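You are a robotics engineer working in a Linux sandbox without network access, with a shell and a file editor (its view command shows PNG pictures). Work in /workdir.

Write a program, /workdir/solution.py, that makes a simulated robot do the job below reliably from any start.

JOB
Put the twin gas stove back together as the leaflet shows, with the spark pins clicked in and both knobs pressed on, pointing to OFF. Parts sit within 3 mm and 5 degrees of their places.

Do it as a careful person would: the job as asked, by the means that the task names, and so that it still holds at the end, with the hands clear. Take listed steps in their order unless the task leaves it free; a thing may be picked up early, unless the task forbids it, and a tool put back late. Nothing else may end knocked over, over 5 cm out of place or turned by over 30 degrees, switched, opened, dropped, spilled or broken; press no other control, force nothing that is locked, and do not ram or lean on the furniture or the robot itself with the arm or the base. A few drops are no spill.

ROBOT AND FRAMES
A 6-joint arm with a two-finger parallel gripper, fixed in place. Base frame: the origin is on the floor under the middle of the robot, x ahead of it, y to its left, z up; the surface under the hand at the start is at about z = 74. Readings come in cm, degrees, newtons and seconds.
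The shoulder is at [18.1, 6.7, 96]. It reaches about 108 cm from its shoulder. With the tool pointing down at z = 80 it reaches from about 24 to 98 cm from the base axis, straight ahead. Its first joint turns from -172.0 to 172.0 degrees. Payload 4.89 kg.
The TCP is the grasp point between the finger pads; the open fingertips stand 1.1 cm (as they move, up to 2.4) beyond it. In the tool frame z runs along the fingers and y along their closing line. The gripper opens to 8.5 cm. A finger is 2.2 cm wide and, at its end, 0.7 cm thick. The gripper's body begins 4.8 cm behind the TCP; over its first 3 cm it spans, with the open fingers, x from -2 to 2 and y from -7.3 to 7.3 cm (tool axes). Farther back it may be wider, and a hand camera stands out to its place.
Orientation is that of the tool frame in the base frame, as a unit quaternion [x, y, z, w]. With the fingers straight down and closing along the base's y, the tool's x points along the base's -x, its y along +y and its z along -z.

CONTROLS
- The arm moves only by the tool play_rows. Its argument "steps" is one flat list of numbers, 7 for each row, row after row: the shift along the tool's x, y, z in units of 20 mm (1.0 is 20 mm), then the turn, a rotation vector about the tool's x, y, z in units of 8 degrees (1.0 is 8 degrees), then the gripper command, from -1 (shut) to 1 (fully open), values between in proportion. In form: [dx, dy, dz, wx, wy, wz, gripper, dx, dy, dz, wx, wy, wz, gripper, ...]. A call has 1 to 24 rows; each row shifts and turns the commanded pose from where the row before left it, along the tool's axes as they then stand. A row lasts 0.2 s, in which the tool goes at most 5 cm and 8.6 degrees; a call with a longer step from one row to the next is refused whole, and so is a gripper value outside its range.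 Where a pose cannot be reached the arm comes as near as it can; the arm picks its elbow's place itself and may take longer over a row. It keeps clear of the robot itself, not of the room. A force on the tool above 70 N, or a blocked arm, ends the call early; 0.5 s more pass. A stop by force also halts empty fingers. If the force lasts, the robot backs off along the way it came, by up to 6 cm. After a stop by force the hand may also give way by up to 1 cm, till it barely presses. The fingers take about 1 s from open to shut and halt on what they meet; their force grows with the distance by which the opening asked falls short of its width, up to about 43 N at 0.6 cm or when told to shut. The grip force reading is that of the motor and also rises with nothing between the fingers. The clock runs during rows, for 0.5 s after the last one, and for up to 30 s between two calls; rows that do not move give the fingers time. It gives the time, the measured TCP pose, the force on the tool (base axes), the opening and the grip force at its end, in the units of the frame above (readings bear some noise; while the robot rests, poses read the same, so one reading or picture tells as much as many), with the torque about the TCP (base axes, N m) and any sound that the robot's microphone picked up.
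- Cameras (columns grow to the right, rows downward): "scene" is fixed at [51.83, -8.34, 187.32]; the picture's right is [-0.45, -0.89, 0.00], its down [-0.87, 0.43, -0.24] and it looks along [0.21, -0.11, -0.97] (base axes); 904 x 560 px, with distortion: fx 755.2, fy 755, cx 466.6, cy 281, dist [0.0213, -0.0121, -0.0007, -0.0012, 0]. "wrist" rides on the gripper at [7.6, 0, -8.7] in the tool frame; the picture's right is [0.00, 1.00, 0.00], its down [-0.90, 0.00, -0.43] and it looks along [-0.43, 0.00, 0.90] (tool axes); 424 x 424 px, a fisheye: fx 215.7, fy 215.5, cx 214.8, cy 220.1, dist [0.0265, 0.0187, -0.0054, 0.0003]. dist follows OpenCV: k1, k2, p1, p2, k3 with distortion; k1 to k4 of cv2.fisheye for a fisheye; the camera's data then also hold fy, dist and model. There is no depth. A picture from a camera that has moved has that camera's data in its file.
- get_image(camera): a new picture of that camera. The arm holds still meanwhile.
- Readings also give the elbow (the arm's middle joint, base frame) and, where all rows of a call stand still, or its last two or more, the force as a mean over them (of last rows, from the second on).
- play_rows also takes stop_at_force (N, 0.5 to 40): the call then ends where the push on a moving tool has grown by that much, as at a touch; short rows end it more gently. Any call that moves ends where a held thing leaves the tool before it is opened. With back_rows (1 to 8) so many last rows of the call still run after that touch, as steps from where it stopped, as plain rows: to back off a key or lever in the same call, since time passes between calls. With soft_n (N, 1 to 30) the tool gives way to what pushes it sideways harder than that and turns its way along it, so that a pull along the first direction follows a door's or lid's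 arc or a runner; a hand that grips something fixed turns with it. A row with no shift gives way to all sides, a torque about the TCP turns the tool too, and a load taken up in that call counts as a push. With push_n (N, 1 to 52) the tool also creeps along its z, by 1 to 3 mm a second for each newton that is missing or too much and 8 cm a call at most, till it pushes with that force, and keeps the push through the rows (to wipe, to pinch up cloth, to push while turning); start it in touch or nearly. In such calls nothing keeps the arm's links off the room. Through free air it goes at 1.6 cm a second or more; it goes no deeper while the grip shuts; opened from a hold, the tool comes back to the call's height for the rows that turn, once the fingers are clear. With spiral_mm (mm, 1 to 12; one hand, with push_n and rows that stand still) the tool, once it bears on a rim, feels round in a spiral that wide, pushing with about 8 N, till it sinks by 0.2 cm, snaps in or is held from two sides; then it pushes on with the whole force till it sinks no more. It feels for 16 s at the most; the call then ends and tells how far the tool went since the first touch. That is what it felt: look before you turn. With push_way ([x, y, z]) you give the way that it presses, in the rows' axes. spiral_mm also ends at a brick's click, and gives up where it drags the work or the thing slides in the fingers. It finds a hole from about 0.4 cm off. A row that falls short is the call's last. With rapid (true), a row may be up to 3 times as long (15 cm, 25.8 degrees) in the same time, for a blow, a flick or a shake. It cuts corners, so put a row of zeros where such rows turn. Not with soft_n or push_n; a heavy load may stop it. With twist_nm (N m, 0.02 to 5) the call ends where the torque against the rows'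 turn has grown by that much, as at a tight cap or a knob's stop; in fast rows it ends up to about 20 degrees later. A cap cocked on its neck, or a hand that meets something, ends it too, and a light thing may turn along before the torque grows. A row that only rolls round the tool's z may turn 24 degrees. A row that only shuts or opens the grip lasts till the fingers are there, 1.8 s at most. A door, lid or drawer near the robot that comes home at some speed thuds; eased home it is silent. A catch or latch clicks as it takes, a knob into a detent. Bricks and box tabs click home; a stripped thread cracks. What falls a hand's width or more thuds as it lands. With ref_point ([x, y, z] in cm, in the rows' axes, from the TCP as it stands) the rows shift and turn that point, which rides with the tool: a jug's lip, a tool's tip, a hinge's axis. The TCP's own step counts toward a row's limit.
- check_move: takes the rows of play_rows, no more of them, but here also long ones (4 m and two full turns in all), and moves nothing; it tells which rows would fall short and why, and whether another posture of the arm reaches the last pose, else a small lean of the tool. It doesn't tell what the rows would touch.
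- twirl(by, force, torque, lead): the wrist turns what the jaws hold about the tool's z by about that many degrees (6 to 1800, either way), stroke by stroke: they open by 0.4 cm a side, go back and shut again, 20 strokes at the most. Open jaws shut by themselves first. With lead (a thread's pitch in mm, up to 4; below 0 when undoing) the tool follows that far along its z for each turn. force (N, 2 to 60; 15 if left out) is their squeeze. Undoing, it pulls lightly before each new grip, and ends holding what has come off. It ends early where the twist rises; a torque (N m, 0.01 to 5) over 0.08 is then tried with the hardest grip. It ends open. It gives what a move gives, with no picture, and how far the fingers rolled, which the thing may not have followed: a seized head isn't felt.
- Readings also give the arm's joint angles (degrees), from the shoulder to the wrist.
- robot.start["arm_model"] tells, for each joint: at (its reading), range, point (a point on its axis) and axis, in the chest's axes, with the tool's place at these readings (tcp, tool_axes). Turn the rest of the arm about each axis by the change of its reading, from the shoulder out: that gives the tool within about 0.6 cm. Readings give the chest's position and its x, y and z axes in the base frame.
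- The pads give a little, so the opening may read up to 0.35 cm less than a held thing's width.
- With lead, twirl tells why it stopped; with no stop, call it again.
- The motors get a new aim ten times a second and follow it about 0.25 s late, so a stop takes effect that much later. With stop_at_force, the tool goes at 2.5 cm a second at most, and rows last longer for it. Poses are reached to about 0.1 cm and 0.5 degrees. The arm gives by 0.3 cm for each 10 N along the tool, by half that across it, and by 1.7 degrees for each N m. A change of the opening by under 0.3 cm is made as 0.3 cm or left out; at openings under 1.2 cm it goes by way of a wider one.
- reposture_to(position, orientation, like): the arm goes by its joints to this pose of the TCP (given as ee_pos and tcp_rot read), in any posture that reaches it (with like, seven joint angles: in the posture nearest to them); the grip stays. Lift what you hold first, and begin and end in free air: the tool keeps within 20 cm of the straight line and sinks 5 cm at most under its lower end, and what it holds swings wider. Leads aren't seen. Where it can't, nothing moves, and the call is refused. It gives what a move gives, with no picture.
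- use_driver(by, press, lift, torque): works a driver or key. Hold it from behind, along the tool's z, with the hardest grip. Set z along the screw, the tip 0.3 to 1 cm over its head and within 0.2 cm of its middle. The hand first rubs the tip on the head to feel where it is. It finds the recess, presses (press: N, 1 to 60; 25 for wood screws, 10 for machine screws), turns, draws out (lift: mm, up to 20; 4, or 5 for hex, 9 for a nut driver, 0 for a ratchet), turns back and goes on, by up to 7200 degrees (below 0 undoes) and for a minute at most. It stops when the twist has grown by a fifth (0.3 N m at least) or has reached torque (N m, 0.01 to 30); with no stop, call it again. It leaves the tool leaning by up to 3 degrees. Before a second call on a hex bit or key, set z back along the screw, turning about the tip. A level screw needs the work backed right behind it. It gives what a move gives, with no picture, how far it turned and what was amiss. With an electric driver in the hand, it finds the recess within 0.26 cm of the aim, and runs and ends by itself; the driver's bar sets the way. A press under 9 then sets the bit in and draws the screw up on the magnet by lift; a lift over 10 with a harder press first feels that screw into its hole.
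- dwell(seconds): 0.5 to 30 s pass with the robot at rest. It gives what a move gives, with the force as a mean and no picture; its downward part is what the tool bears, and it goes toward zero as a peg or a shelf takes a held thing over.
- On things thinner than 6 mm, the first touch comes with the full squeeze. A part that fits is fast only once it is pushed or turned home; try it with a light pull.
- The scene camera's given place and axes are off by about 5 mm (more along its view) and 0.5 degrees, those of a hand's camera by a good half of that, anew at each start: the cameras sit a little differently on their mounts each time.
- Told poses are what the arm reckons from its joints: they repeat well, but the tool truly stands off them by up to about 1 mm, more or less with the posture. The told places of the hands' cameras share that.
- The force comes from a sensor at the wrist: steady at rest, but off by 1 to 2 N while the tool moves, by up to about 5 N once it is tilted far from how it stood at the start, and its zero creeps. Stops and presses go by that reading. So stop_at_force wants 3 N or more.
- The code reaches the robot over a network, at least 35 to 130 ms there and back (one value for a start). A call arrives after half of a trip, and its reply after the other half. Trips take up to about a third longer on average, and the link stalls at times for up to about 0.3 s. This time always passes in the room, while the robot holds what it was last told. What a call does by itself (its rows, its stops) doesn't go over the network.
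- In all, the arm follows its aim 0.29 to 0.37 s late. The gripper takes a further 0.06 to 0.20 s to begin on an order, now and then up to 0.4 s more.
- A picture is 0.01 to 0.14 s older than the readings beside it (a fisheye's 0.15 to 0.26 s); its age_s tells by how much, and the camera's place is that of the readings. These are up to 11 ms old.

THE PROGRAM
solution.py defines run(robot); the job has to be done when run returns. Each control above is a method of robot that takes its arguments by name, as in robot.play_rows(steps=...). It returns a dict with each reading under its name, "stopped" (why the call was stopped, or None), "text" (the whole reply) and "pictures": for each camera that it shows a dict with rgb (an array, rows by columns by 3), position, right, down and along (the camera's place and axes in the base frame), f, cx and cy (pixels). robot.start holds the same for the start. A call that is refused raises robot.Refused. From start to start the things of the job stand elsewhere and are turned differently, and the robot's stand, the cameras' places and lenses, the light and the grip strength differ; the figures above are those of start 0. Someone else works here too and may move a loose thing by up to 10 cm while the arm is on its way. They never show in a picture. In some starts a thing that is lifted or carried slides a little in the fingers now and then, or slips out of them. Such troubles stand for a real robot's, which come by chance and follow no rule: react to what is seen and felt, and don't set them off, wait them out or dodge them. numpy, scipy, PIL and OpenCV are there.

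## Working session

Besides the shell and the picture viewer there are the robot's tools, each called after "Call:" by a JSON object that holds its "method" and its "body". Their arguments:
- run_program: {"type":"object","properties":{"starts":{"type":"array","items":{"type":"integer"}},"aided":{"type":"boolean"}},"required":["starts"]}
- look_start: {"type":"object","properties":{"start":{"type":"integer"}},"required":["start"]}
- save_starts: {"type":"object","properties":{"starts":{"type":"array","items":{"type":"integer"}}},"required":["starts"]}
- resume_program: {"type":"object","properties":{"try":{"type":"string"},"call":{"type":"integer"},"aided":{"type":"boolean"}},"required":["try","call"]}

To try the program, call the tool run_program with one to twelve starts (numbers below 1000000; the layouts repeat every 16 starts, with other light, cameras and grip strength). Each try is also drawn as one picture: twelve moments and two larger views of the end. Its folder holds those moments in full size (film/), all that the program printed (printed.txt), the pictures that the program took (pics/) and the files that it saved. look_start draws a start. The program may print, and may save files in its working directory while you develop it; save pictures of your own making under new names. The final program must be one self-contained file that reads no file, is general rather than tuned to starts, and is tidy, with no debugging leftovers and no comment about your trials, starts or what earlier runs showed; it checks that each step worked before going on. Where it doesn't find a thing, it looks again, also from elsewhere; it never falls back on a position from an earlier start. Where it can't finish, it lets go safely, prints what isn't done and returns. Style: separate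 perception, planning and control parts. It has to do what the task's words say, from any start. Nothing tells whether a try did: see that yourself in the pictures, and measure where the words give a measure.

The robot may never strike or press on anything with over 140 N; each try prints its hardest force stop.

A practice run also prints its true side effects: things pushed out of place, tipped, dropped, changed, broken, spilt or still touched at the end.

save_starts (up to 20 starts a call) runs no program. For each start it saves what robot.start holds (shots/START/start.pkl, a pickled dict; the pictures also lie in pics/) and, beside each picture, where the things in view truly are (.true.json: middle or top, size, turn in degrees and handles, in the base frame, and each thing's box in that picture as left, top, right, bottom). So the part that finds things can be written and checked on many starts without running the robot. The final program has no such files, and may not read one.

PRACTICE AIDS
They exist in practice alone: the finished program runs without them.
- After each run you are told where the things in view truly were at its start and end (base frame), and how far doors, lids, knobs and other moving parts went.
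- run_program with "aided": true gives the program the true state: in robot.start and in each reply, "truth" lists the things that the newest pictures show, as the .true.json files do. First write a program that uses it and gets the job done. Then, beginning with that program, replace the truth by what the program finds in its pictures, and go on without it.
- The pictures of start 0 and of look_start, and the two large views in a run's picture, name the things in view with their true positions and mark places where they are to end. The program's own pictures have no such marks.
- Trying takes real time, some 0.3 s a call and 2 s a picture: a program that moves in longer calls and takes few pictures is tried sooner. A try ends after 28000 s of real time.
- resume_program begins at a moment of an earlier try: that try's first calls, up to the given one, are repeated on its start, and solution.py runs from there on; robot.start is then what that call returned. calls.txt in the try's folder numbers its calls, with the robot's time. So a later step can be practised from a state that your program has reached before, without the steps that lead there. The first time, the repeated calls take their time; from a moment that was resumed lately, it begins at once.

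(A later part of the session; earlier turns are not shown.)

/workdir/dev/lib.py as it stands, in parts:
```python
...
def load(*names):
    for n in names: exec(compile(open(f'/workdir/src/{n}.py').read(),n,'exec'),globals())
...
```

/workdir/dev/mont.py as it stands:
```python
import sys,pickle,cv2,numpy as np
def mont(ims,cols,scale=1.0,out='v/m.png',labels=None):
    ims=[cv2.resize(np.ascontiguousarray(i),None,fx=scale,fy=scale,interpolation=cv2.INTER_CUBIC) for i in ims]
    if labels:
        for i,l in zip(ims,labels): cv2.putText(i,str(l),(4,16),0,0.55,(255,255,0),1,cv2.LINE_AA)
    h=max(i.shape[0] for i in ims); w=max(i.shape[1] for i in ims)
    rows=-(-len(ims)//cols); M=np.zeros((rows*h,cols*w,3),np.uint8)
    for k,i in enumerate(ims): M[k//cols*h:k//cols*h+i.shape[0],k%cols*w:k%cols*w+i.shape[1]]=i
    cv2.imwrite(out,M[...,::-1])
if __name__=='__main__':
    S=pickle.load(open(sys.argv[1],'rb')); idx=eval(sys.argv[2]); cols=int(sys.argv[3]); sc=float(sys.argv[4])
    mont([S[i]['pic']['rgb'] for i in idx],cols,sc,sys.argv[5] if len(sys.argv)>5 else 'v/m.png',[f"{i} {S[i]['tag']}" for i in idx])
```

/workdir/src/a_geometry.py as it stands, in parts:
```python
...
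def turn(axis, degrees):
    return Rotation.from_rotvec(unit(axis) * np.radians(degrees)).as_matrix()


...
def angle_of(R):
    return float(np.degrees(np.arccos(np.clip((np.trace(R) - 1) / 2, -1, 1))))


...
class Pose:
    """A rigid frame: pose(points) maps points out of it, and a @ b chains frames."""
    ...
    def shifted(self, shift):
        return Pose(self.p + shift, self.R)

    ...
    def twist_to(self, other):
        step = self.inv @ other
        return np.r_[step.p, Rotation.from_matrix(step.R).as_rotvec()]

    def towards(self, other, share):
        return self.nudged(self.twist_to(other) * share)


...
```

```bash
cd /workdir; cat src/c_camera.py; cat dev/lib.py; cat dev/base.py
```

```text
# ======================================================================================
# Perception: pictures and the fitting of shapes to their edges
# ======================================================================================


class View:
    """One picture. Its camera sits at `hand @ mount`; a fixed camera has the base as its hand."""

    def __init__(self, picture, hand, mount, opening=None):
        self.rgb, self.hand, self.mount, self.opening = picture["rgb"], hand, mount, opening
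        self.focal = np.array([picture["f"], picture.get("fy", picture["f"])])
        self.centre = np.array([picture["cx"], picture["cy"]])
        self.dist = np.r_[picture.get("dist", []), np.zeros(5)]
        self.fisheye = picture.get("model") == "fisheye"
        red, green, blue = np.moveaxis(np.log(cv2.GaussianBlur(self.rgb.astype(np.float32), (0, 0), 0.6) + 20), 2, 0)
        chroma = cv2.GaussianBlur(np.dstack([red - green, green - blue]), (0, 0), 0.6)
        self.tones = np.dstack([(red + 2 * green + blue) / 4, chroma])
        self.clear = self._clear_pixels()

    @property
    def camera(self):
        return self.hand @ self.mount

    def project(self, q):
        """Pixels of points given in the camera's frame."""
        k = self.dist
        if self.fisheye:
            r = np.hypot(q[..., 0], q[..., 1]) + 1e-9
            t = np.arctan2(r, q[..., 2])
            t2 = np.minimum(t * t, 2.0)
            xy = q[..., :2] * (t * (1 + t2 * (k[0] + t2 * (k[1] + t2 * (k[2] + t2 * k[3])))) / r)[..., None]
        else:
            a, b = np.moveaxis(q[..., :2] / np.maximum(q[..., 2:], 1e-3), -1, 0)
            r2 = np.minimum(a * a + b * b, 2.0)
            s = 1 + r2 * (k[0] + r2 * (k[1] + r2 * k[4]))
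            xy = np.stack([a * s + 2 * k[2] * a * b + k[3] * (r2 + 2 * a * a),
                           b * s + k[2] * (r2 + 2 * b * b) + 2 * k[3] * a * b], -1)
        return xy * self.focal + self.centre

    def pixels(self, points):
        return self.project(self.camera.inv(points))

    def sample(self, image, pixels):
        grid = np.atleast_3d(pixels[:, None] if pixels.ndim == 2 else pixels).astype(np.float32)
        values = cv2.remap(image, grid, None, cv2.INTER_LINEAR)
        return values[:, 0] if pixels.ndim == 2 else values

    def shows(self, pixels):
        return self.sample(self.clear, pixels) == 255

    def _clear_pixels(self):
        """Mask of the pixels that show the room rather than the lens's rim or the gripper."""
        height, width = self.rgb.shape[:2]
        clear = np.zeros((height, width), np.uint8)
        clear[4:-4, 4:-4] = 255
        if self.fisheye:
            rows, columns = np.mgrid[:height, :width]
            clear[np.hypot(columns - self.centre[0], rows - self.centre[1]) > 1.09 * self.focal[0]] = 0
        if self.opening is not None:
            for corners in gripper_outline(self.opening):
                hull = cv2.convexHull(self.project(self.mount.inv(corners)).round().astype(np.int32))
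                cv2.fillConvexPoly(clear, hull, 0)
            clear = cv2.erode(clear, np.ones((7, 7), np.uint8))
        return clear


class Trace:
    """The edges of a shape as one view should show them, and the picture's edges near them."""

    def __init__(self, shape, pose, view, blockers=()):
        self.view = view
        camera = view.camera
        self.index, rim = shape.seen_from(pose.inv(camera.p))
        edges = shape.edges[self.index]
        self.to_camera = camera.inv @ pose
        q = self.to_camera(edges[:, :3])
        pixel = view.project(q)
        keep = view.shows(pixel) & (q[:, 2] > 1) if len(q) else np.zeros(0, bool)
        for other, other_pose in blockers:
            keep &= ~other.blocks((other_pose.inv @ pose)(edges[:, :3]), other_pose.inv(camera.p))
        self.in_sight = keep.mean() if len(keep) else 0.0
        self.index, edges, rim = self.index[keep], edges[keep], rim[keep]
        self.points, self.q, self.pixel = edges[:, :3], q[keep], pixel[keep]
        jacobian = np.stack([view.project(self.q + 1e-4 * e) - self.pixel for e in np.eye(3)], -1) / 1e-4
        along = np.einsum("nij,nj->ni", jacobian, edges[:, 3:6] @ self.to_camera.R.T)
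        outward = np.einsum("nij,nj->ni", jacobian, (edges[:, 6:9] + edges[:, 9:12]) @ self.to_camera.R.T)
        self.normal = unit(along[:, ::-1] * [1, -1])
        self.normal *= np.where((self.normal * outward).sum(1) < 0, -1, 1)[:, None]
        self.pull = np.einsum("ni,nij->nj", self.normal, jacobian)
        self.weight = np.minimum(np.linalg.norm(along, axis=1) * edges[:, 12] / 3, 1.5)
        self.weight *= np.where(rim, 1, shape.crease_weight)
        self.polarity = -shape.tone * rim

    def measure(self, reach):
        """Find the edges within `reach` pixels across each sample: their offsets and strengths."""
        steps = np.arange(-reach - 1, reach + 1.1, 0.5)
        across = self.pixel[:, None] + steps[:, None] * self.normal[:, None]
        side = self.normal[:, None, ::-1] * [1, -1]
        profile = sum(self.view.sample(self.view.tones, across + k * side) for k in (-1, 0, 1)) / 3
        slope = profile[:, 2:] - profile[:, :-2]
        size = np.linalg.norm(slope, axis=2)
        before, here, after = size[:, :-2], size[:, 1:-1], size[:, 2:]
        peak = (here > before) & (here >= after) & self.view.shows(across[:, 2:-2])
        self.offsets = steps[2:-2] + 0.25 * (before - after) / np.minimum(before - 2 * here + after, -1e-9) * peak
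        wrong_way = slope[:, 1:-1, 0] * self.polarity[:, None] < 0
        self.strengths = peak * here ** 2 / (here ** 2 + EDGE_SLOPE ** 2) * np.where(wrong_way, 0.2, 1)
        self.strengths *= np.sqrt(here / (size.max(1, keepdims=True) + 1e-9))

    def match(self, moved, sigma):
        """Where the samples should go, and how much each counts, once they have moved by `moved`."""
        odds = self.strengths * np.exp(-0.5 * ((self.offsets - moved[:, None]) / sigma) ** 2)
        total = odds.sum(1)
        return (odds * self.offsets).sum(1) / (total + 1e-9), self.weight * total / (total + 0.25)

    def support(self):
        """Per sample, from 0 to 1: how well an edge of the picture lies on it."""
        return (self.strengths * np.exp(-0.5 * (self.offsets / 0.9) ** 2)).max(1)

    def by_pose(self):
        """Pixels that each sample moves across its edge per twist of the shape."""
        pull = self.pull @ self.to_camera.R
        return np.hstack([pull, np.cross(self.points, pull)])

    def by_camera(self):
        """Pixels that each sample moves across its edge per twist of the camera."""
        return -np.hstack([self.pull, np.cross(self.q, self.pull)])


EDGE_SLOPE = 0.04       # change of log brightness per pixel at which an edge counts half
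import sys,os,pickle,glob,time,json
sys.path.insert(0,'/workdir/dev')
from mont import mont
def load(*names):
    for n in names: exec(compile(open(f'/workdir/src/{n}.py').read(),n,'exec'),globals())
load('a_geometry','c_camera')
np.set_printoptions(precision=3, suppress=True, linewidth=170)
MOUNT0=Pose([7.62,0,-8.63],np.array([[0,-0.9028,-0.4301],[1,0,0],[0,-0.4301,0.9028]]))
MOUNT0.R=Rotation.from_matrix(MOUNT0.R).as_matrix()
def gripper_outline(w):
    t=1.1+1.3*(1-(w/8.5)**2); out=[box_corners((-3.7,3.7),(-3.8,3.8),(-9,-4.4))]
    for s in (-1,1):
        out.append(box_corners((-1.1,1.1),(s*w/2,s*(w/2+0.8)),(t-3.8,t)))
        out.append(np.vstack([box_corners((-1.9,1.9),(s*(w/2+.2),s*(w/2+3.2)),(t-3.5,t-4.5)),box_corners((-1.9,1.9),(s*.5,s*5.5),(-7,-8))]))
    return out
def shot_view(s,mount=MOUNT0):
    p=s['pic']; A=Rotation.from_matrix(np.array([p['right'],p['down'],p['along']]).T).as_matrix()
    return View(p,Pose(s['p'],A@MOUNT0.R.T),mount,s['opening'])
def overlay(view,traces,scale=3,centre=None,half=80,gamma=0.7):
    im=(255*(view.rgb/255.)**gamma).astype(np.uint8); x0=y0=0
    if centre is not None:
        c=view.pixels(np.array(centre,float)); x0=int(np.clip(c[0]-half,0,im.shape[1]-2*half)); y0=int(np.clip(c[1]-half,0,im.shape[0]-2*half)); im=im[y0:y0+2*half,x0:x0+2*half]
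    im=cv2.resize(im,None,fx=scale,fy=scale,interpolation=cv2.INTER_CUBIC)
    for t in traces:
        if not len(t.pixel): continue
        t.measure(3); s=t.support()
        for p,k in zip(t.pixel,s):
            cv2.circle(im,tuple(int(v) for v in np.round(((p-[x0,y0]+.5)*scale-.5)*16)),16,(int(255*(1-k)),int(255*k),0),-1,cv2.LINE_AA,4)
    return im
def rect(view,o,ex,ey,w,px=480,gamma=0.8,step=0.5,norm=True):
    u=(np.arange(px)+.5)/px*w-w/2
    P=np.asarray(o,float)+u[None,:,None]*np.asarray(ex,float)-u[:,None,None]*np.asarray(ey,float)
    im=cv2.remap(view.rgb,view.pixels(P).astype(np.float32),None,cv2.INTER_CUBIC).astype(float)
    if norm: lo,hi=np.percentile(im,[0.5,99.5]); im=np.clip((im-lo)/(hi-lo),0,1)*255
    im=(255*(im/255.)**gamma).astype(np.uint8)
    if step:
        for i in range(-40,41):
            for j in range(-40,41):
                x=px/2-.5+i*step/w*px; y=px/2-.5+j*step/w*px
                if 0<=x<px and 0<=y<px: cv2.circle(im,(int(round(x)),int(round(y))),3 if i==j==0 else 1,(0,255,0),-1)
    return im
def side(view,o,w,**k):
    v=np.asarray(o)-view.camera.p; return rect(view,o,unit(np.cross(v,Z)),Z,w,**k)
import numpy as np, cv2, pickle, time
from scipy.spatial.transform import Rotation as Rot
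np.set_printoptions(precision=3, suppress=True, linewidth=160)

def down(yaw):
    """Tool straight down; yaw (deg) is the direction of the tool's x axis (camera side)."""
    c, s = np.cos(np.radians(yaw)), np.sin(np.radians(yaw))
    return np.array([[c, s, 0], [s, -c, 0], [0, 0, -1.0]])

class Arm:
    def __init__(self, robot):
        self.r = robot; self.g = 1.0; self.take(robot.start); self.shots=[]
    def take(self, d):
        self.d = d; self.p = np.array(d['ee_pos'], float); self.R = Rot.from_quat(d['tcp_rot']).as_matrix()
        return d
    def rows(self, p, R, step=4.5, turn=8.0, g=None):
        g = self.g if g is None else g
        rv = Rot.from_matrix(self.R.T @ R).as_rotvec(degrees=True)
        n = max(1, int(np.ceil(max(np.linalg.norm(p - self.p) / step, np.linalg.norm(rv) / turn))))
        out = []; Rc = self.R; dR = Rot.from_rotvec(rv / n, degrees=True).as_matrix()
        for i in range(n):
            out.append(list(Rc.T @ (p - self.p) / n / 2) + list(rv / n / 8) + [g]); Rc = Rc @ dR
        return out
    def go(self, p, R=None, step=4.5, turn=8.0, **kw):
        p = np.array(p, float); R = self.R if R is None else R
        while True:
            rows = self.rows(p, R, step, turn)
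            d = self.take(self.r.play_rows(steps=[float(v) for r in rows[:24] for v in r], **kw))
            if len(rows) <= 24 or d['stopped']: return d
    def grip(self, w):
        self.g = float(np.clip(w / 8.5 * 2 - 1, -1, 1))
        return self.take(self.r.play_rows(steps=[0, 0, 0, 0, 0, 0, self.g]))
    def snap(self, cam='wrist', tag=''):
        d = self.r.get_image(camera=cam)
        self.shots.append(dict(tag=tag, cam=cam, pic=d['pictures'][cam], p=self.p, R=self.R, truth=d.get('truth'), opening=self.d['opening']))
        return d
    def save(self, name='shots.pkl'):
        pickle.dump(self.shots, open(name, 'wb'))

CAM_T = np.array([7.6, 0, -8.7])
def look_pose(target, dist, yaw, pitch, off=0.0):
    """Tool pose with the camera `dist` from target. yaw: direction of tool x; pitch: lean of tool z towards its +x;
    off: angle of the target from tool z towards -x in the picture."""
    R = down(yaw) @ Rot.from_euler('y', pitch, degrees=True).as_matrix()
    v = R @ np.array([-np.sin(np.radians(off)), 0, np.cos(np.radians(off))])
    cam = np.array(target, float) - dist * v
    return cam - R @ CAM_T, R
```

```bash
cd /workdir; cat dev/fit_parts.py dev/fit_stove.py dev/parts0.py dev/ba.py dev/mont.py dev/e5.py; cat shots/0/*.true.json shots/0/pics/*.true.json 2>/dev/null | head -c 3000; ls shots/0 shots/0/pics
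```

```text
from parts0 import *
import fit_stove
def S(views,p,yaw,m): return dict(views=views,pose=Pose(p,turn(Z,yaw)),mount=m)
def near(V,p,d=26): return [v for v in V if np.linalg.norm(v.camera.p-p)<d and v.shows(v.pixels(np.array([p],float)))[0]]
ALL=VB[7:]+VC+VD
def support(g):
    s=[tube(g['ri'],g['ro'],0,g['rh'])]
    for k in range(4):
        R=turn(Z,45+90*k)
        s+=[Block(box_corners((g['bi'],g['bo']),(-g['t'],g['t']),(g['bz'],g['top']))@R.T),Block(box_corners((g['li'],g['bo']),(-g['t'],g['t']),(g['rh'],g['bz']))@R.T)]
    return Shape(s,-1,0)
def dish(g): return Shape([Lathe([(g['hole'],0),(g['wb'],0),(g['wt'],g['lz']),(g['lip'],g['lz']),(g['lip'],g['top']),(g['it'],g['top']),(g['ib'],g['fz']),(g['hole'],g['fz'])])])
def knob(g): return Shape([rod(g['r'],0,g['h']),Block(box_corners((-g['w'],g['w']),(-g['l'],g['l']),(g['h'],g['top'])))],-1,0)
def block(g): return Shape([Block(box_corners((-g['l'],g['l']),(-g['w'],g['w']),(0,g['h'])))]+[rod(g['r'],g['h'],g['top'],(s*g['x'],0),0.15) for s in (-1,1)])
def board(g): return Shape([Block(box_corners((-g['l'],g['l']),(-g['w'],g['w']),(-g['h'],0)),0.5)])
def top(g): return Shape([Lathe([(0,0),(g['s']-.15,0),(g['s'],g['z0']),(g['r'],g['z0']),(g['r'],g['z1']),(g['r']*.6,g['z2']-.07),(0,g['z2'])])],-1,0)
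def cup(g): return Shape([Lathe([(0,0),(g['s'],0),(g['s'],.8),(1.5,.8),(g['r'],g['z0']),(g['r'],g['z1']),(g['i'],g['z1']),(g['j'],g['f']),(0,g['f'])]),rod(g['d'],g['f'],g['f']+.02)])
def ring(g): return Shape([Lathe([(g['i'],0),(g['s']-.1,0),(g['s'],g['z0']),(g['r'],g['z0']),(g['r'],g['z1']),(g['i'],g['z1'])])])
jobs=[('support',support,dict(ri=7.2,ro=7.8,rh=.5,bi=3.2,bo=7.8,t=.2,bz=5.0,top=6.2,li=7.1),[S(VA[26:],[38.3,-48.9,75.2],-135,MA),S([VB[22]]+VC[16:],[59.5,-56,75.1],-135,MB)]),
('dish',dish,dict(hole=4.65,wb=5.95,wt=5.95,lz=1.1,lip=6.25,top=1.3,it=5.75,ib=5.7,fz=.2),[S(near(ALL,[44.5,-46.9,75.7]),[44.5,-46.9,75.1],0,MB),S(near(ALL,[101.5,10,75.7],30),[101.5,10,75.1],0,MB)]),
('knob',knob,dict(r=1.8,h=.5,w=.6,l=1.6,top=2.2),[S(near(ALL,[72.6,-9,76],20),[72.6,-9,75.1],100,MB),S(near(ALL,[65.2,-22.5,76],20),[65.2,-22.5,75.1],42,MB)]),
('block',block,dict(l=4,w=1.3,h=1.4,r=.4,top=3.2,x=2.2),[S(near(ALL,[70.35,-18.05,77],20),[70.35,-18.05,75.1],-135,MB)]),
('board',board,dict(l=44,w=17,h=1.1),[S(VC+VD,[78.1,-25.8,75.1],-135,MB),S(VA,[56.9,-18.7,75.2],-135,MA)]),
('ltop',top,dict(s=1.65,r=2.7,z0=.6,z1=1.35,z2=1.6),[S(near(ALL,[80.4,-2.9,76],20),[80.4,-2.9,75.1],0,MB)]),
('stop',top,dict(s=.95,r=2.0,z0=.6,z1=1.35,z2=1.6),[S(near(ALL,[66.3,-13.9,76],20),[66.3,-13.9,75.1],0,MB)]),
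('lcup',cup,dict(s=1,r=2.9,z0=1.55,z1=2.9,i=2.55,j=2.42,f=2.1,d=.65),[S(near(ALL,[92.3,-5.3,76],22),[92.3,-5.3,75.1],0,MB)]),
('scup',cup,dict(s=.78,r=2.2,z0=1.55,z1=2.9,i=1.85,j=1.72,f=2.1,d=.65),[S(near(ALL,[58.7,-41,76],22),[58.7,-41,75.1],0,MB)]),
('lring',ring,dict(s=2.35,r=2.9,z0=.5,z1=1.7,i=1.78),[S(near(ALL,[87.2,4,76],22),[87.2,4,75.1],0,MB)]),
('sring',ring,dict(s=1.65,r=2.2,z0=.5,z1=1.7,i=1.08),[S(near(ALL,[51,-30.2,76],22),[51,-30.2,75.1],0,MB)]),
]
ims=[]
for name,b,G,sets in jobs:
    print('==',name,[len(s['views']) for s in sets])
    fit_geometry(b,G,sets,[],sig=(2,1),pose_sigma=(1,1,1e-6,1e-6,1e-6,.05),fit_mount=False) if name in('board',) else 0
    g=fit_geometry(b,G,sets,list(G),sig=(1.5,1,.8,.7,.7) if name=='support' else (.8,.7,.7),prior=.1,pose_sigma=(1,1,1e-6,1e-6,1e-6,.05),fit_mount=False)
    if name in('block','board'): print('   in stove',[(P.inv@s['pose']).p for P,s in zip((PB,PA),sets)])
    if name in('support','dish'):
        for v in sets[0]['views'][-3:]: ims.append(overlay(v,[Trace(b(g),sets[0]['pose'],v)],2.2,sets[0]['pose']([0,0,2]),120))
G=pickle.load(open('runs/005_start0/shots.pkl','rb'))
for s in G[-10:][::4]:
    v=shot_view(s,MB); im=(255*(v.rgb/255.)**.5).astype(np.uint8); im[v.clear==0,0]=160; ims.append(cv2.resize(im,(528,528)))
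mont(ims,3,1,'v/a.png')
from lib import *
G=dict(hx=20,hy=10.5,top=5.8,hr=0.3,bot=1.2,bx=10.5,by=2.0,dr=4.55,dh=0.4,cr=1.55,ch=1.5,cil=1.2,cir=0.95,sy=3.75,sr=0.6,si=0.42,sh=1.5,st=4.8,str_=0.28,sth=0.55,kx=3.6,ky=-8.0,kr=0.28,kh=1.3,er=0.72,eh=0.22)
def build(g):
    T=g['top']; s=[Block(box_corners((-g['hx'],g['hx']),(-g['hy'],g['hy']),(g['bot'],T-g['hr'])),0.4)]
    for sx,ci in ((-1,g['cil']),(1,g['cir'])):
        c=(sx*g['bx'],g['by'])
        s+=[rod(g['dr'],T,T+g['dh'],c),tube(ci,g['cr'],T+g['dh'],T+g['ch'],c,0.15),tube(g['si'],g['sr'],T+g['dh'],T+g['sh'],(c[0],c[1]+g['sy']),0.15)]
        s+=[rod(g['str_'],T,T+g['sth'],(c[0]+i*g['st'],c[1]+j*g['st']),0.15) for i in (-1,1) for j in (-1,1)]
        k=(sx*g['kx'],g['ky']); s+=[rod(g['er'],T,T+g['eh'],k,0.15),rod(g['kr'],T+g['eh'],T+g['kh'],k,0.15)]
    return Shape(s)
def dpoints(build,g,k,shape):
    for h in (1e-5,-1e-5):
        s2=build({**g,k:g[k]+h})
        if len(s2.edges)==len(shape.edges): return (s2.edges[:,:3]-shape.edges[:,:3])/h
    raise Exception(k)
def fit_geometry(build,G,sets,free,sig=(4,3,2,1.5,1,1,0.8,0.8),prior=0.3,pose_sigma=(3,3,3,.1,.1,.1),fit_mount=True):
    # sets: list of dict(views,pose,mount)
    g={k:v+(np.random.rand()*4e-3 if k in free else 0) for k,v in G.items()}; n=len(free); G0=dict(G)
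    for sg in sig:
        shape=build(g); D=[dpoints(build,g,k,shape) for k in free]
        N=n+12*len(sets); items=[]
        for si,S in enumerate(sets):
            for v in S['views']:
                if fit_mount: v.mount=S['mount']
                t=Trace(shape,S['pose'],v,S.get('blockers',()))
                if len(t.pixel)<10: continue
                t.measure(int(2.5*sg+1)); J=np.zeros((len(t.pixel),N)); bp=t.by_pose()
                for i in range(n): J[:,i]=(bp[:,:3]*D[i][t.index]).sum(1)
                J[:,n+12*si:n+12*si+6]=bp; J[:,n+12*si+6:n+12*si+12]=t.by_camera()*fit_mount; items.append((t,J))
        P=np.r_[np.full(n,1/prior**2),np.tile(1/np.r_[pose_sigma,[.5]*3,[.01]*3]**2,len(sets))]; x=np.zeros(N)
        x0=np.zeros(N); x0[:n]=[G0[k]-g[k] for k in free]
        for it in range(4):
            H=np.diag(P); b=P*x0; sw=0; se=0
            for t,J in items:
                d,w=t.match(J@x,sg); H=H+(J.T*w)@J; b=b+(J.T*w)@d; sw+=w.sum(); se+=(w*(d-J@x)**2).sum()
            x=np.linalg.solve(H,b)
        for i,k in enumerate(free): g[k]+=x[i]
        for si,S in enumerate(sets):
            S['pose']=S['pose'].nudged(x[n+12*si:n+12*si+6])
            if fit_mount: S['mount']=S['mount'].nudged(x[n+12*si+6:n+12*si+12])
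    print('rms',np.sqrt(se/sw),{k:round(float(v),2) for k,v in g.items()})
    for S in sets:
        print('pose',S['pose'].p,Rotation.from_matrix(S['pose'].R).as_euler('xyz',degrees=True),'mount',S['mount'].p,np.degrees(MOUNT0.twist_to(S['mount'])[3:]))
        if fit_mount:
            for v in S['views']: v.mount=S['mount']
    return g
if __name__=='__main__':
    A=pickle.load(open('runs/006_start10/shots.pkl','rb')); B=pickle.load(open('runs/004_start0/shots.pkl','rb')); C=pickle.load(open('runs/003_start0/shots.pkl','rb'))
    sets=[dict(views=[shot_view(s) for s in A[:26]],pose=Pose([61.2,-23.06,75.1],turn(Z,-135)),mount=Pose([7.856,-0.1,-9.286],MOUNT0.R).nudged(np.radians([0,0,0,-.357,-.107,.236]))),
          dict(views=[shot_view(s) for s in B[7:13]+B[23:25]+C[:12]],pose=Pose([82.38,-30.08,75.1],turn(Z,-135)),mount=Pose([8,-0.066,-9.2],MOUNT0.R).nudged(np.radians([0,0,0,.288,-.375,.117])))]
    g=fit_geometry(build,G,sets,[],sig=(2,1.5,1),pose_sigma=(3,3,3,1e-6,1e-6,.1))
    for rep in range(2): g=fit_geometry(build,g,sets,[k for k in G if k!='top'],sig=(0.9,0.7,0.7,0.6),pose_sigma=(3,3,3,1e-6,1e-6,.1))
    pickle.dump((g,[(S['pose'].p,S['pose'].R,S['mount'].p,S['mount'].R) for S in sets]),open('dev/stove_fit.pkl','wb'))
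    sh=build(g)
    mont([overlay(v,[Trace(sh,sets[i]['pose'],v)],2.2) for i,v in [(0,sets[0]['views'][4]),(0,sets[0]['views'][11]),(1,sets[1]['views'][2]),(1,sets[1]['views'][6])]],2,1,'v/a.png')
from lib import *
from fit_stove import fit_geometry
g,F=pickle.load(open('dev/stove_fit.pkl','rb'))
A=pickle.load(open('runs/006_start10/shots.pkl','rb')); B=pickle.load(open('runs/004_start0/shots.pkl','rb')); C=pickle.load(open('runs/003_start0/shots.pkl','rb'))
PA,MA,PB,MB=Pose(*F[0][:2]),Pose(*F[0][2:]),Pose(*F[1][:2]),Pose(*F[1][2:])
VA=[shot_view(s,MA) for s in A]; VB=[shot_view(s,MB) for s in B]; VC=[shot_view(s,MB) for s in C]
D=pickle.load(open('runs/007_start0/shots.pkl','rb')); VD=[shot_view(s,MB) for s in D]
T0=dict(pin=[71.9,-16.5],knob=[72.6,-9],ltop=[80.4,-2.9],lring=[87.2,4],lcup=[92.3,-5.3],stop=[66.3,-13.9],sring=[51,-30.2],scup=[58.7,-41],dish=[44.5,-46.9])
from lib import *
from scipy.optimize import least_squares
def rays(v,px,f=None,c=None):
    xy=(px-(v.centre if c is None else c))/(v.focal if f is None else f); d=np.linalg.norm(xy,axis=-1); t=d.copy(); k=v.dist
    for _ in range(8): t2=t*t; t=d/(1+t2*(k[0]+t2*(k[1]+t2*(k[2]+t2*k[3]))))
    return np.c_[xy/(d[:,None]+1e-9)*np.sin(t)[:,None],np.cos(t)]
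def matches(views):
    sift=cv2.SIFT_create(contrastThreshold=0.02,enable_precise_upscale=True); F=[]
    for v in views:
        kp,de=sift.detectAndCompute(cv2.cvtColor(v.rgb,cv2.COLOR_RGB2GRAY),cv2.erode(v.clear,np.ones((13,13),np.uint8)))
        k=[i for i,p in enumerate(kp) if p.size<12]
        F.append((np.array([kp[i].pt for i in k]),de[k]))
    M=[]
    bf=cv2.BFMatcher()
    for i in range(len(views)):
        for j in range(i):
            for m,n in bf.knnMatch(F[i][1],F[j][1],k=2):
                if m.distance<0.7*n.distance: M.append((i,j,*F[i][0][m.queryIdx],*F[j][0][m.trainIdx]))
    return np.array(M)
def solve(views,M,intr=False):
    I,J=M[:,0].astype(int),M[:,1].astype(int); HR=np.array([v.hand.R for v in views]); HP=np.array([v.hand.p for v in views]); v=views[0]
    def res(x,full=False):
        m=MOUNT0.nudged(x[:6]); f=v.focal*(1+x[6]) if intr else None; c=v.centre+x[7:9] if intr else None
        a=np.einsum('nij,nj->ni',HR[I],rays(v,M[:,2:4],f,c)@m.R.T); b=np.einsum('nij,nj->ni',HR[J],rays(v,M[:,4:6],f,c)@m.R.T)
        pa=HP[I]+HR[I]@m.p; pb=HP[J]+HR[J]@m.p; t=unit(pa-pb)
        e=(np.cross(a,b)*t).sum(1)/np.sqrt((np.cross(t,a)**2).sum(1)+(np.cross(t,b)**2).sum(1))*215
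        return e
    x=np.zeros(9 if intr else 6); ok=np.abs(res(x))<8
    for fs in (2,1,0.4):
        x=least_squares(lambda x:res(x)[ok],x,loss='cauchy',f_scale=fs,x_scale=[1,1,1,.02,.02,.02,.01,2,2][:len(x)]).x
    e=res(x); m=MOUNT0.nudged(x[:6]); print(len(M),ok.sum(),(abs(e)<1).sum(),'med',np.median(abs(e[ok])),m.p,np.degrees(x[3:6]),x[6:]); return m
if __name__=='__main__':
    for files in (['runs/006_start10/shots.pkl'],['runs/003_start0/shots.pkl','runs/004_start0/shots.pkl']):
        V=[shot_view(s) for f in files for s in pickle.load(open(f,'rb'))]
        M=matches(V); solve(V,M); solve(V,M,True)
import sys,pickle,cv2,numpy as np
def mont(ims,cols,scale=1.0,out='v/m.png',labels=None):
    ims=[cv2.resize(np.ascontiguousarray(i),None,fx=scale,fy=scale,interpolation=cv2.INTER_CUBIC) for i in ims]
    if labels:
        for i,l in zip(ims,labels): cv2.putText(i,str(l),(4,16),0,0.55,(255,255,0),1,cv2.LINE_AA)
    h=max(i.shape[0] for i in ims); w=max(i.shape[1] for i in ims)
    rows=-(-len(ims)//cols); M=np.zeros((rows*h,cols*w,3),np.uint8)
    for k,i in enumerate(ims): M[k//cols*h:k//cols*h+i.shape[0],k%cols*w:k%cols*w+i.shape[1]]=i
    cv2.imwrite(out,M[...,::-1])
if __name__=='__main__':
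    S=pickle.load(open(sys.argv[1],'rb')); idx=eval(sys.argv[2]); cols=int(sys.argv[3]); sc=float(sys.argv[4])
    mont([S[i]['pic']['rgb'] for i in idx],cols,sc,sys.argv[5] if len(sys.argv)>5 else 'v/m.png',[f"{i} {S[i]['tag']}" for i in idx])
def run(robot):
    a = Arm(robot)
    ex = np.array([-1,-1,0])/2**.5; ey = np.array([1,-1,0])/2**.5
    C = np.array([78.1,-25.8,0])
    a.go(C+[0,0,108]-8*ey, down(135))
    def look(t, dist, yaw, pitch, off, tag, lift=1):
        p, R = look_pose(t, dist, yaw, pitch, off)
        hz = max(p[2], a.p[2], 89)+lift
        a.go([a.p[0],a.p[1],hz]); a.go([p[0],p[1],hz], R); d=a.go(p, R); a.take(robot.dwell(seconds=0.5))
        print(tag, p, a.p-p, d['stopped']); a.snap(tag=tag)
    for name,t in [('pin',[71.9,-16.5,77]),('knob',[72.6,-9,76.2]),('ltop',[80.4,-2.9,75.9]),('lring',[87.2,4,75.9]),('lcup',[92.3,-5.3,76.5]),('stop',[66.3,-13.9,75.9]),('sring',[51,-30.2,75.9]),('scup',[58.7,-41,76.5]),('dish',[44.5,-46.9,75.7])]:
        d = 15 if name!='dish' else 18
        look(t, d, 135, -5, 0, 'top '+name)
        look(t, d, 135, -35, 5, 'mid '+name)
        look(t, d+(5 if 'cup' in name else 0), 135, -80, 3, 'low '+name)
    a.save()
{"time_s": 0.0, "things": [{"name": "drip dish", "centre": [101.5, 10.0, 75.7], "size": [12.5, 12.5, 1.3], "yaw": -141.0, "tilt": 0, "foot_top_z": [75.1, 76.4], "box": [176, 185, 259, 264]}, {"name": "large burner cup", "centre": [92.3, -5.3, 76.5], "size": [5.8, 5.8, 2.9], "yaw": -135.0, "tilt": 0, "foot_top_z": [75.1, 78.0], "box": [312, 211, 352, 250]}, {"name": "large flame ring", "centre": [87.2, 4.0, 75.9], "size": [5.8, 5.8, 1.7], "yaw": 149.0, "tilt": 0, "foot_top_z": [75.1, 76.8], "box": [270, 269, 310, 307]}, {"name": "large burner top", "centre": [80.4, -2.9, 75.9], "size": [5.4, 5.4, 1.6], "yaw":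 -54.0, "tilt": 0, "foot_top_z": [75.1, 76.7], "box": [332, 289, 370, 326]}, {"name": "pan support", "centre": [113.2, -9.0, 78.2], "size": [15.6, 15.6, 6.2], "yaw": 97.0, "tilt": 0, "foot_top_z": [75.1, 81.3], "box": [242, 49, 351, 159]}, {"name": "drip dish", "centre": [44.5, -46.9, 75.7], "size": [12.5, 12.5, 1.3], "yaw": -37.0, "tilt": 0, "foot_top_z": [75.1, 76.4], "box": [684, 348, 772, 435]}, {"name": "small burner cup", "centre": [58.7, -41.0, 76.5], "size": [4.4, 4.4, 2.9], "yaw": -135.0, "tilt": 0, "foot_top_z": [75.1, 78.0], "box": [630, 306, 662, 337]}, {"name": "small flame ring", "centre": [51.0, -30.2, 75.9], "size": [4.4, 4.4, 1.7], "yaw": 71.0, "tilt": 0, "foot_top_z": [75.1, 76.8], "box": [590, 387, 621, 418]}, {"name": "small burner top", "centre": [66.3, -13.9, 75.9], "size": [4.0, 4.0, 1.6], "yaw": 46.0, "tilt": 0, "foot_top_z": [75.1, 76.7], "box": [444, 345, 472, 372]}, {"name": "pan support", "centre": [59.5, -56.0, 78.2], "size": [15.6, 15.6, 6.2], "yaw": -135.0, "tilt": 0, "foot_top_z": [75.1, 81.3], "box": [674, 218, 787, 326]}, {"name": "spark pin", "centre": [71.9, -16.5, 77.0], "size": [0.8, 0.8, 3.8], "yaw": -135.0, "tilt": 0, "foot_top_z": [75.1, 78.9], "box": [454, 312, 460, 320]}, {"name": "stove knob", "centre": [72.6, -9.0, 76.2], "size": [3.6, 3.6, 2.2], "yaw": 100.0, "tilt": 0, "foot_top_z": [75.1, 77.3], "box": [398, 323, 423, 348]}, {"name": "spark pin", "centre": [68.8, -19.6, 77.0], "size": [0.8, 0.8, 3.8], "yaw": -135.0, "tilt": 0, "foot_top_z": [75.1, 78.9], "box": [482, 322, 488, 329]}, {"name": "stove knob", "centre": [65.2, -22.5, 76.2], "size": [3.6, 3.6, 2.2], "yaw": 42.0, "tilt": 0, "foot_top_z": [75.1, 77.3], "box": [501, 326, 525, 352]}]}{"time_s": 0.0, "things": [{"name": "drip dish", "centre": [101.5, 10.0, 75.7], "size":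 [12.5, 12.5, 1.3], "yaw": -141.0, "tilt": 0, "foot_top_z": [75.1, 76.4]}, {"name": "large burner cup", "centre": [92.3, -5.3, 76.5], "size": [5.8, 5.8, 2.9], "yaw": -135.0, "tilt": 0, "foot_top_z": [75.1, 78.0], "box": [293, 317, 306, 330]}, {"name": "large flame ring", "centre": [87.2, 4.0, 75.9], "size": [5.8, 5.8, 1.7], "yaw": 149.0, "tilt": 0, "foot_top_z": [75.1, 76.8]}, {"name": "large burner top", "centre": [80.4, -2.9, 75.9], "size": [5.4, 5.4, 1.6], "yaw": -54.0, "tilt": 0, "foot_top_z": [75.1, 76.7]}, {"name": "pan support", "centre": [113.2, -9.0, 78.2], "size":shots/0:
pics
start.pkl

shots/0/pics:
000_scene.json
000_scene.png
000_scene.true.json
000_wrist.json
000_wrist.png
000_wrist.true.json
```

View /workdir/start0/pics/000_scene.png

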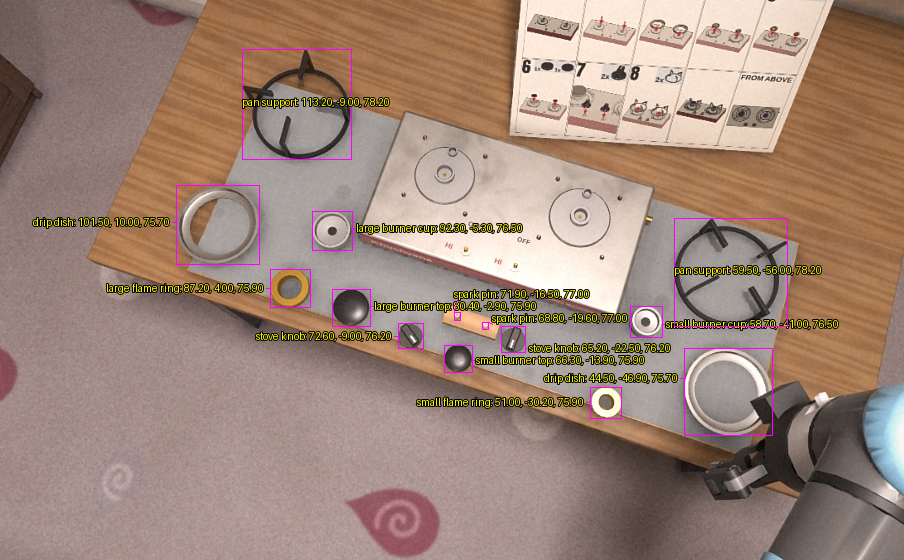

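```bash
cd /workdir; python -c "
import pickle,json,numpy as np
s=pickle.load(open('shots/0/start.pkl','rb'))
print(s.keys()); print(json.dumps(s['arm_model']))
print(s['text'][:1500])
for i in range(16):
    t=json.load(open(f'shots/{i}/pics/000_scene.true.json'))['things']
    s=pickle.load(open(f'shots/{i}/start.pkl','rb'))
    p=[x['centre'] for x in t if x['name']=='spark pin']
    print(i,len(t),np.mean(p,0).round(1) if p else None,s['ee_pos'],s['arm_model']['joints'][1]['point'] if 'joints' in s['arm_model'] else '')
"; cat runs/004_start0/printed.txt | head -5; ls runs runs/004_start0
```

```text
dict_keys(['stopped', 'text', 'time', 'ee_pos', 'tcp_rot', 'contact_force', 'wrist_torque', 'opening', 'gripper_force', 'joint angles', 'elbow', 'chest position', 'chest axes', 'pictures', 'arm_model'])
{"at": [-60.9, -3.24, 0.0, 95.92, 92.71, 89.99, -60.89], "range": [[-170.0, 170.0], [-95.0, 112.0], [0.0, 0.0], [2.0, 164.0], [-66.0, 273.0], [-170.0, 170.0], [-175.0, 175.0]], "point": [[6.0, 0.0, 0.0], [18.06, 6.71, 0.0], [18.06, 6.71, 0.0], [5.44, 2.44, 42.43], [24.49, -31.77, 40.6], [35.58, -25.6, 40.6], [40.45, -34.34, 30.61]], "axis": [[0.0, 0.0, 1.0], [0.8738, 0.4863, 0.0], [0.0, 0.0, 0.0], [0.8738, 0.4863, 0.0], [-0.8738, -0.4863, 0.0], [-0.4863, 0.8738, -0.0006], [0.0004, -0.0004, -1.0]], "slides": [false, false, false, false, false, false, false], "tcp": [40.46, -34.35, 16.4], "tool_axes": [[-1.0, 0.0001, -0.0004], [0.0001, 1.0, -0.0004], [0.0004, -0.0004, -1.0]]}
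time: 0.0
ee_pos: [40.45, -34.35, 112.4]
tcp_rot: [0.0, 1.0, 0.0, 0.0]
contact_force: [0.0, 0.0, 0.0]
wrist_torque: [0.0, 0.0, 0.0]
opening: 8.53
gripper_force: 0.1
joint angles: [-60.9, -3.2, 0.0, 95.9, 92.7, 90.0, -60.9]
elbow: [5.4, 2.41, 138.39]
chest position: [-0.02, 0.02, 96.01]
chest axes: [[1.0, 0.0, 0.0], [0.0, 1.0, 0.0], [0.0, 0.0, 1.0]]
0 14 [ 70.4 -18.   77. ] [40.45, -34.35, 112.4] 
1 12 None [55.44, 8.22, 109.84] 
2 14 [ 66.8 -14.5  77. ] [46.74, 23.52, 108.02] 
3 14 [59.8 -7.4 77. ] [39.28, -45.59, 104.24] 
4 15 [ 56.2 -18.   77. ] [56.76, 0.08, 110.45] 
5 14 [66.8 -7.4 77. ] [53.88, 19.1, 110.71] 
6 14 [63.2 -3.8 77. ] [31.67, -34.75, 107.24] 
7 13 None [41.08, -45.53, 105.84] 
8 14 [59.8 -7.4 77. ] [53.1, 30.64, 108.25] 
9 14 [ 63.2 -18.   77. ] [36.7, -36.25, 108.4] 
10 16 [ 49.2 -11.   77. ] [55.82, 5.06, 111.44] 
11 14 [ 56.2 -25.1  77. ] [29.83, -31.4, 112.61] 
12 16 [ 56.2 -11.   77. ] [51.93, -29.6, 104.75] 
13 14 None [55.98, 3.1, 110.48] 
14 14 None [42.01, -14.56, 109.51] 
15 12 None [31.01, -37.99, 112.21] 
leaf -12 -6 [ 95.81  -48.169  88.374] [-0.72   0.809  1.916] None
leaf -3 -6 [ 91.175 -55.884  88.374] [0.155 1.094 0.486] None
leaf 6 -6 [ 86.539 -63.598  88.374] [2.501 5.388 1.026] None
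leaf 15 -6 [ 81.904 -71.313  88.374] [ 5.156 10.263  1.286] None
leaf -12 5 [101.373 -51.512  97.284] [-13.963  -8.868  -5.524] None
runs:
002_start5
003_start0
004_start0
005_start0
006_start10
007_start0

runs/004_start0:
calls.txt
film
film.png
pics
printed.txt
shots.pkl
solution.py
```

```bash
cd /workdir; cat > dev/base2.py <<'EOF'
import pickle
np.set_printoptions(precision=2, suppress=True, linewidth=170)
def down(yaw):
    c, s = np.cos(np.radians(yaw)), np.sin(np.radians(yaw))
    return np.array([[c, s, 0], [s, -c, 0], [0, 0, -1.0]])
def tip(w): return 1.1+0.92*(np.sqrt(5.715**2-(3.76-(8.5-w)/2)**2)-4.304)
class Arm:
    def __init__(s, robot):
        s.r=robot; s.take(robot.start); s.aim=s.pose; s.w=8.5 if s.d['opening']>8 else 0; s.shots=[]; s.n=0
    def take(s,d):
        s.d=d; s.pose=Pose(d['ee_pos'],Rotation.from_quat(d['tcp_rot']).as_matrix()); return d
    def log(s,tag):
        d=s.d; extra=[l for l in d['text'].split('\n') if not any(l.startswith(k) for k in ('time','ee_pos','tcp_rot','contact_f','wrist_t','opening','gripper_f','joint','elbow','chest','truth'))]
        print(f"[{s.n}] {tag}: t={d['time']:.1f} p={s.pose.p} off={s.pose.p-s.aim.p} ang={angle_of(s.pose.R.T@s.aim.R):.2f} F={np.array(d['contact_force'])} T={np.array(d['wrist_torque'])} w={d['opening']} g={d['gripper_force']} stop={d['stopped']} {extra} {[k for k in d if k not in KEYS]}")
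    def play(s,poses,tag=None,**kw):
        while poses:
            rows=[]
            for P in poses[:24]:
                t=s.aim.twist_to(P); rows+=list(t[:3]/2)+list(np.degrees(t[3:])/8)+[np.clip(s.w/4.25-1,-1,1)]; s.aim=P
            d=s.take(s.r.play_rows(steps=[float(v) for v in rows],**kw)); poses=poses[24:]; s.n+=1
            if tag or d['stopped']: s.log(tag)
            if d['stopped'] or 'push_n' in kw or 'soft_n' in kw: s.aim=s.pose; break
        return d
    def line(s,A,B,step=4.5,rot=8):
        n=max(1,int(np.ceil(max(np.linalg.norm(B.p-A.p)/step,angle_of(A.R.T@B.R)/rot))))
        return [Pose(A.p+(B.p-A.p)*k/n,A.towards(B,k/n).R) for k in range(1,n+1)]
    def go(s,*goals,step=4.5,tag=None,**kw):
        P=[]; A=s.aim
        for B in goals: P+=s.line(A,B,step); A=B
        return s.play(P,tag,**kw)
    def over(s,B,z=92,tag=None):
        return s.go(Pose([*s.aim.p[:2],max(z,s.aim.p[2])],s.aim.R),Pose([*B.p[:2],max(z,B.p[2])],B.R),B,B,tag=tag)
    def grip(s,w,tag=None): s.w=w; return s.play([s.aim],tag)
    def snap(s,tag=''):
        d=s.r.get_image(camera='wrist'); s.n+=1
        s.shots.append(dict(tag=tag,pic=d['pictures']['wrist'],p=s.pose.p,R=s.pose.R,truth=d.get('truth'),opening=s.d['opening']))
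        return d
    def save(s): pickle.dump(s.shots,open('shots.pkl','wb'))
KEYS={'stopped','text','time','ee_pos','tcp_rot','contact_force','wrist_torque','opening','gripper_force','joint angles','elbow','chest position','chest axes','pictures','truth',"joints allow a turn about the tool's z of"}
def things(d):
    t=d['truth']
    if isinstance(t,dict): t=t.get('things',t)
    return t
EOF
cat > dev/p1.py <<'EOF'
def run(robot):
    a=Arm(robot); T=things(robot.start); print(type(T)); 
    for t in T: print(t)
    pins=sorted([t['centre'] for t in T if t['name']=='spark pin'],key=lambda c:-c[0])
    Rs=turn(Z,-135); S=Pose([*np.mean(pins,0)[:2],75.1],Rs); S=S.shifted(Rs@[0,17,0]); print(S.p)
    # fingertip extension on the stove top
    spot=S([0,2,5.8])
    a.over(Pose(spot+[0,0,4],down(135)),95,tag='over')
    for w in (8.5,6,4.4,2,0):
        a.grip(w,'grip'); a.go(Pose(spot+[0,0,tip(w)+.6],down(135)),tag='near')
        a.go(Pose(spot+[0,0,tip(w)-.6],down(135)),step=0.1,stop_at_force=4,tag='touch')
        print('   w',w,'tip model',tip(w),'z',a.pose.p[2]-spot[2])
        a.play([a.aim]*2,'still')
        a.go(Pose(spot+[0,0,4],down(135)),tag='up')
    for k,pin in enumerate(pins):
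        a.grip(2.5)
        G=Pose([pin[0],pin[1],75.1+3.15-1.3+tip(.8)],down(135))
        a.over(G.shifted([0,0,4]),92); a.snap('pre pin'); a.go(G,G,step=1,stop_at_force=10,tag='down')
        a.grip(0,'shut'); a.go(G.shifted([0,0,1.0]),step=.5,tag='lift1'); a.go(G.shifted([0,0,10]),tag='lift'); d=a.snap('held'); print([t for t in things(d) if t['name']=='spark pin'])
        sock=S([10.5*(2*k-1),5.7,7.2]); H=Pose(sock+[0,0,G.p[2]-75.1],down(135))
        a.over(H.shifted([0,0,.6]),92,tag='hover'); a.snap('hover')
        a.go(H.shifted([0,0,-1.9]),step=.15,stop_at_force=4,tag='in'); print('   depth',H.p[2]-a.pose.p[2])
        for f in (10,20,35,50):
            d=a.play([a.aim]*6,f'push {f}',push_n=f); print('   depth',H.p[2]-a.pose.p[2])
        d=a.snap('pushed'); print([t for t in things(d) if t['name']=='spark pin'])
        a.grip(2.5,'open'); a.go(a.aim.shifted([0,0,5]),tag='up'); d=a.snap('left'); print([t for t in things(d) if t['name']=='spark pin'])
    a.save()
EOF
cat src/a_geometry.py dev/base2.py dev/p1.py > solution.py
```

```text
(no output)
```

Call:
{"method": "run_program", "body": {"starts": [8], "aided": true}}

```text
start 8: the program ran to its end; ended at 91 s after 64 calls; force stops 0; side effects: none; picture: runs/008_start8/film.png
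truly, at the start (base frame, cm): drip dish middle [84.1, 20.4, 75.7], turned 130.0 degrees; large burner cup middle [83.8, 5.0, 76.5], turned 45.0 degrees; large flame ring middle [75.3, 10.3, 75.9], turned -135.0 degrees; large burner top middle [68.7, 5.7, 75.9], turned 167.0 degrees; pan support middle [103.3, 4.5, 78.2], turned -57.0 degrees; drip dish middle [35.0, -34.3, 75.7], turned -135.0 degrees; small burner cup middle [48.1, -30.4, 76.5], turned -135.0 degrees; small flame ring middle [37.8, -22.0, 75.9], turned -112.0 degrees; small burner top middle [46.7, -18.5, 75.9], turned 12.0 degrees; pan support middle [44.8, -48.3, 78.2], turned -43.0 degrees; spark pin middle [61.3, -5.9, 77.0], turned -135.0 degrees; stove knob middle [65.9, -2.0, 76.2], turned -135.0 degrees; spark pin middle [58.2, -9.0, 77.0], turned -135.0 degrees; stove knob middle [50.6, -10.3, 76.2], turned 2.0 degrees
truly, at the end (base frame, cm): drip dish middle [84.1, 20.4, 75.7], turned 130.0 degrees; large burner cup middle [83.8, 5.0, 76.5], turned 45.0 degrees; large flame ring middle [75.3, 10.2, 75.9], turned -135.0 degrees; large burner top middle [68.7, 5.6, 75.9], turned 167.0 degrees; pan support middle [103.3, 4.4, 78.2], turned -57.0 degrees; drip dish middle [35.0, -34.3, 75.7], turned -135.0 degrees; small burner cup middle [48.1, -30.4, 76.5], turned -135.0 degrees; small flame ring middle [37.8, -22.0, 75.9], turned -112.0 degrees; small burner top middle [46.7, -18.5, 75.9], turned 12.0 degrees; pan support middle [44.8, -48.3, 78.2], turned -43.0 degrees; spark pin middle [83.3, -16.1, 83.3], turned -135.0 degrees; stove knob middle [65.9, -2.0, 76.2], turned -135.0 degrees; spark pin middle [68.5, -31.0, 83.3], turned -137.0 degrees; stove knob middle [50.6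, -10.3, 76.2], turned 2.0 degrees; twin stove middle [71.4, -19.8, 78.7], turned -135.0 degrees; gas stove board middle [67.5, -15.2, 75.2], turned -135.0 degrees
re': [58.3, -9.2, 87.4], 'size': [0.8, 0.8, 3.8], 'yaw': -135.0, 'tilt': 0, 'foot_top_z': [85.5, 89.3]}]
[54] hover: t=77.0 p=[ 68.4  -30.94  87.12] off=[ 0.02 -0.01 -0.03] ang=0.35 F=[0.3 0.4 1.3] T=[-0.05  0.05  0.  ] w=0.79 g=41.7 stop=None [] []
[56] in: t=79.4 p=[ 68.37 -30.86  86.1 ] off=[-0.01  0.07  1.45] ang=0.27 F=[0.6 0.2 0. ] T=[0.05 0.06 0.  ] w=0.79 g=42.0 stop=stopped in row 9: the force on the tool changed by as much as was asked; the commanded pose now lies on the row's line, as far along as the tool got ["stopped in row 9: the force on the tool changed by as much as was asked; the commanded pose now lies on the row's line, as far along as the tool got"] ['stopped in row 9']
   depth 0.4474679910689332
[57] push 10: t=81.3 p=[ 68.39 -30.87  85.63] off=[ 0.02 -0.01 -0.47] ang=0.23 F=[-3.7  3.8  8.1] T=[0.17 0.07 0.01] w=0.79 g=41.5 stop=None ['mean force: [-3.06, 3.59, 6.9]'] ['mean force']
   depth 0.9174679910689321
[58] push 20: t=83.3 p=[ 68.39 -30.87  85.22] off=[ 0.    0.   -0.41] ang=0.23 F=[-5.6  5.6 20. ] T=[0.14 0.13 0.01] w=0.79 g=42.1 stop=None ['mean force: [-4.79, 5.2, 15.6]', 'heard: snap'] ['mean force', 'heard']
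   depth 1.3274679910689287
[59] push 35: t=85.2 p=[ 68.49 -30.99  84.82] off=[ 0.1  -0.12 -0.4 ] ang=0.60 F=[-3.3  5.  30.2] T=[-0.01  0.    0.  ] w=0.79 g=41.9 stop=None ['mean force: [-4.88, 5.94, 29.26]'] ['mean force']
   depth 1.7274679910689343
[60] push 50: t=87.1 p=[ 68.52 -31.01  84.71] off=[ 0.03 -0.02 -0.11] ang=0.11 F=[-7.6  8.3 50. ] T=[0.12 0.16 0.  ] w=0.79 g=42.0 stop=None ['mean force: [-6.77, 7.83, 46.17]'] ['mean force']
   depth 1.8374679910689338
[{'name': 'spark pin', 'centre': [83.3, -16.1, 83.3], 'size': [0.8, 0.8, 3.8], 'yaw': -135.0, 'tilt': 1, 'foot_top_z': [81.4, 85.2]}, {'name': 'spark pin', 'centre': [68.5, -31.0, 83.3], 'size': [0.8, 0.8, 3.8], 'yaw': -137.0, 'tilt': 7, 'foot_top_z': [81.4, 85.2]}]
[62] open: t=89.5 p=[ 68.53 -31.01  84.72] off=[0.01 0.   0.01] ang=0.23 F=[-0.3  0.3 -0.4] T=[-0.04 -0.02  0.  ] w=2.56 g=0.2 stop=None ['mean force: [-0.39, 0.37, -0.34]'] ['mean force']
[63] up: t=90.6 p=[ 68.41 -30.97  87.25] off=[-0.11  0.04 -2.46] ang=0.59 F=[0.4 0.5 0.1] T=[-0.06  0.06 -0.02] w=2.56 g=0.1 stop=None [] []
[{'name': 'spark pin', 'centre': [83.3, -16.1, 83.3], 'size': [0.8, 0.8, 3.8], 'yaw': -135.0, 'tilt': 1, 'foot_top_z': [81.4, 85.2]}, {'name': 'spark pin', 'centre': [68.5, -31.0, 83.3], 'size': [0.8, 0.8, 3.8], 'yaw': -137.0, 'tilt': 7, 'foot_top_z': [81.4, 85.3]}]
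```

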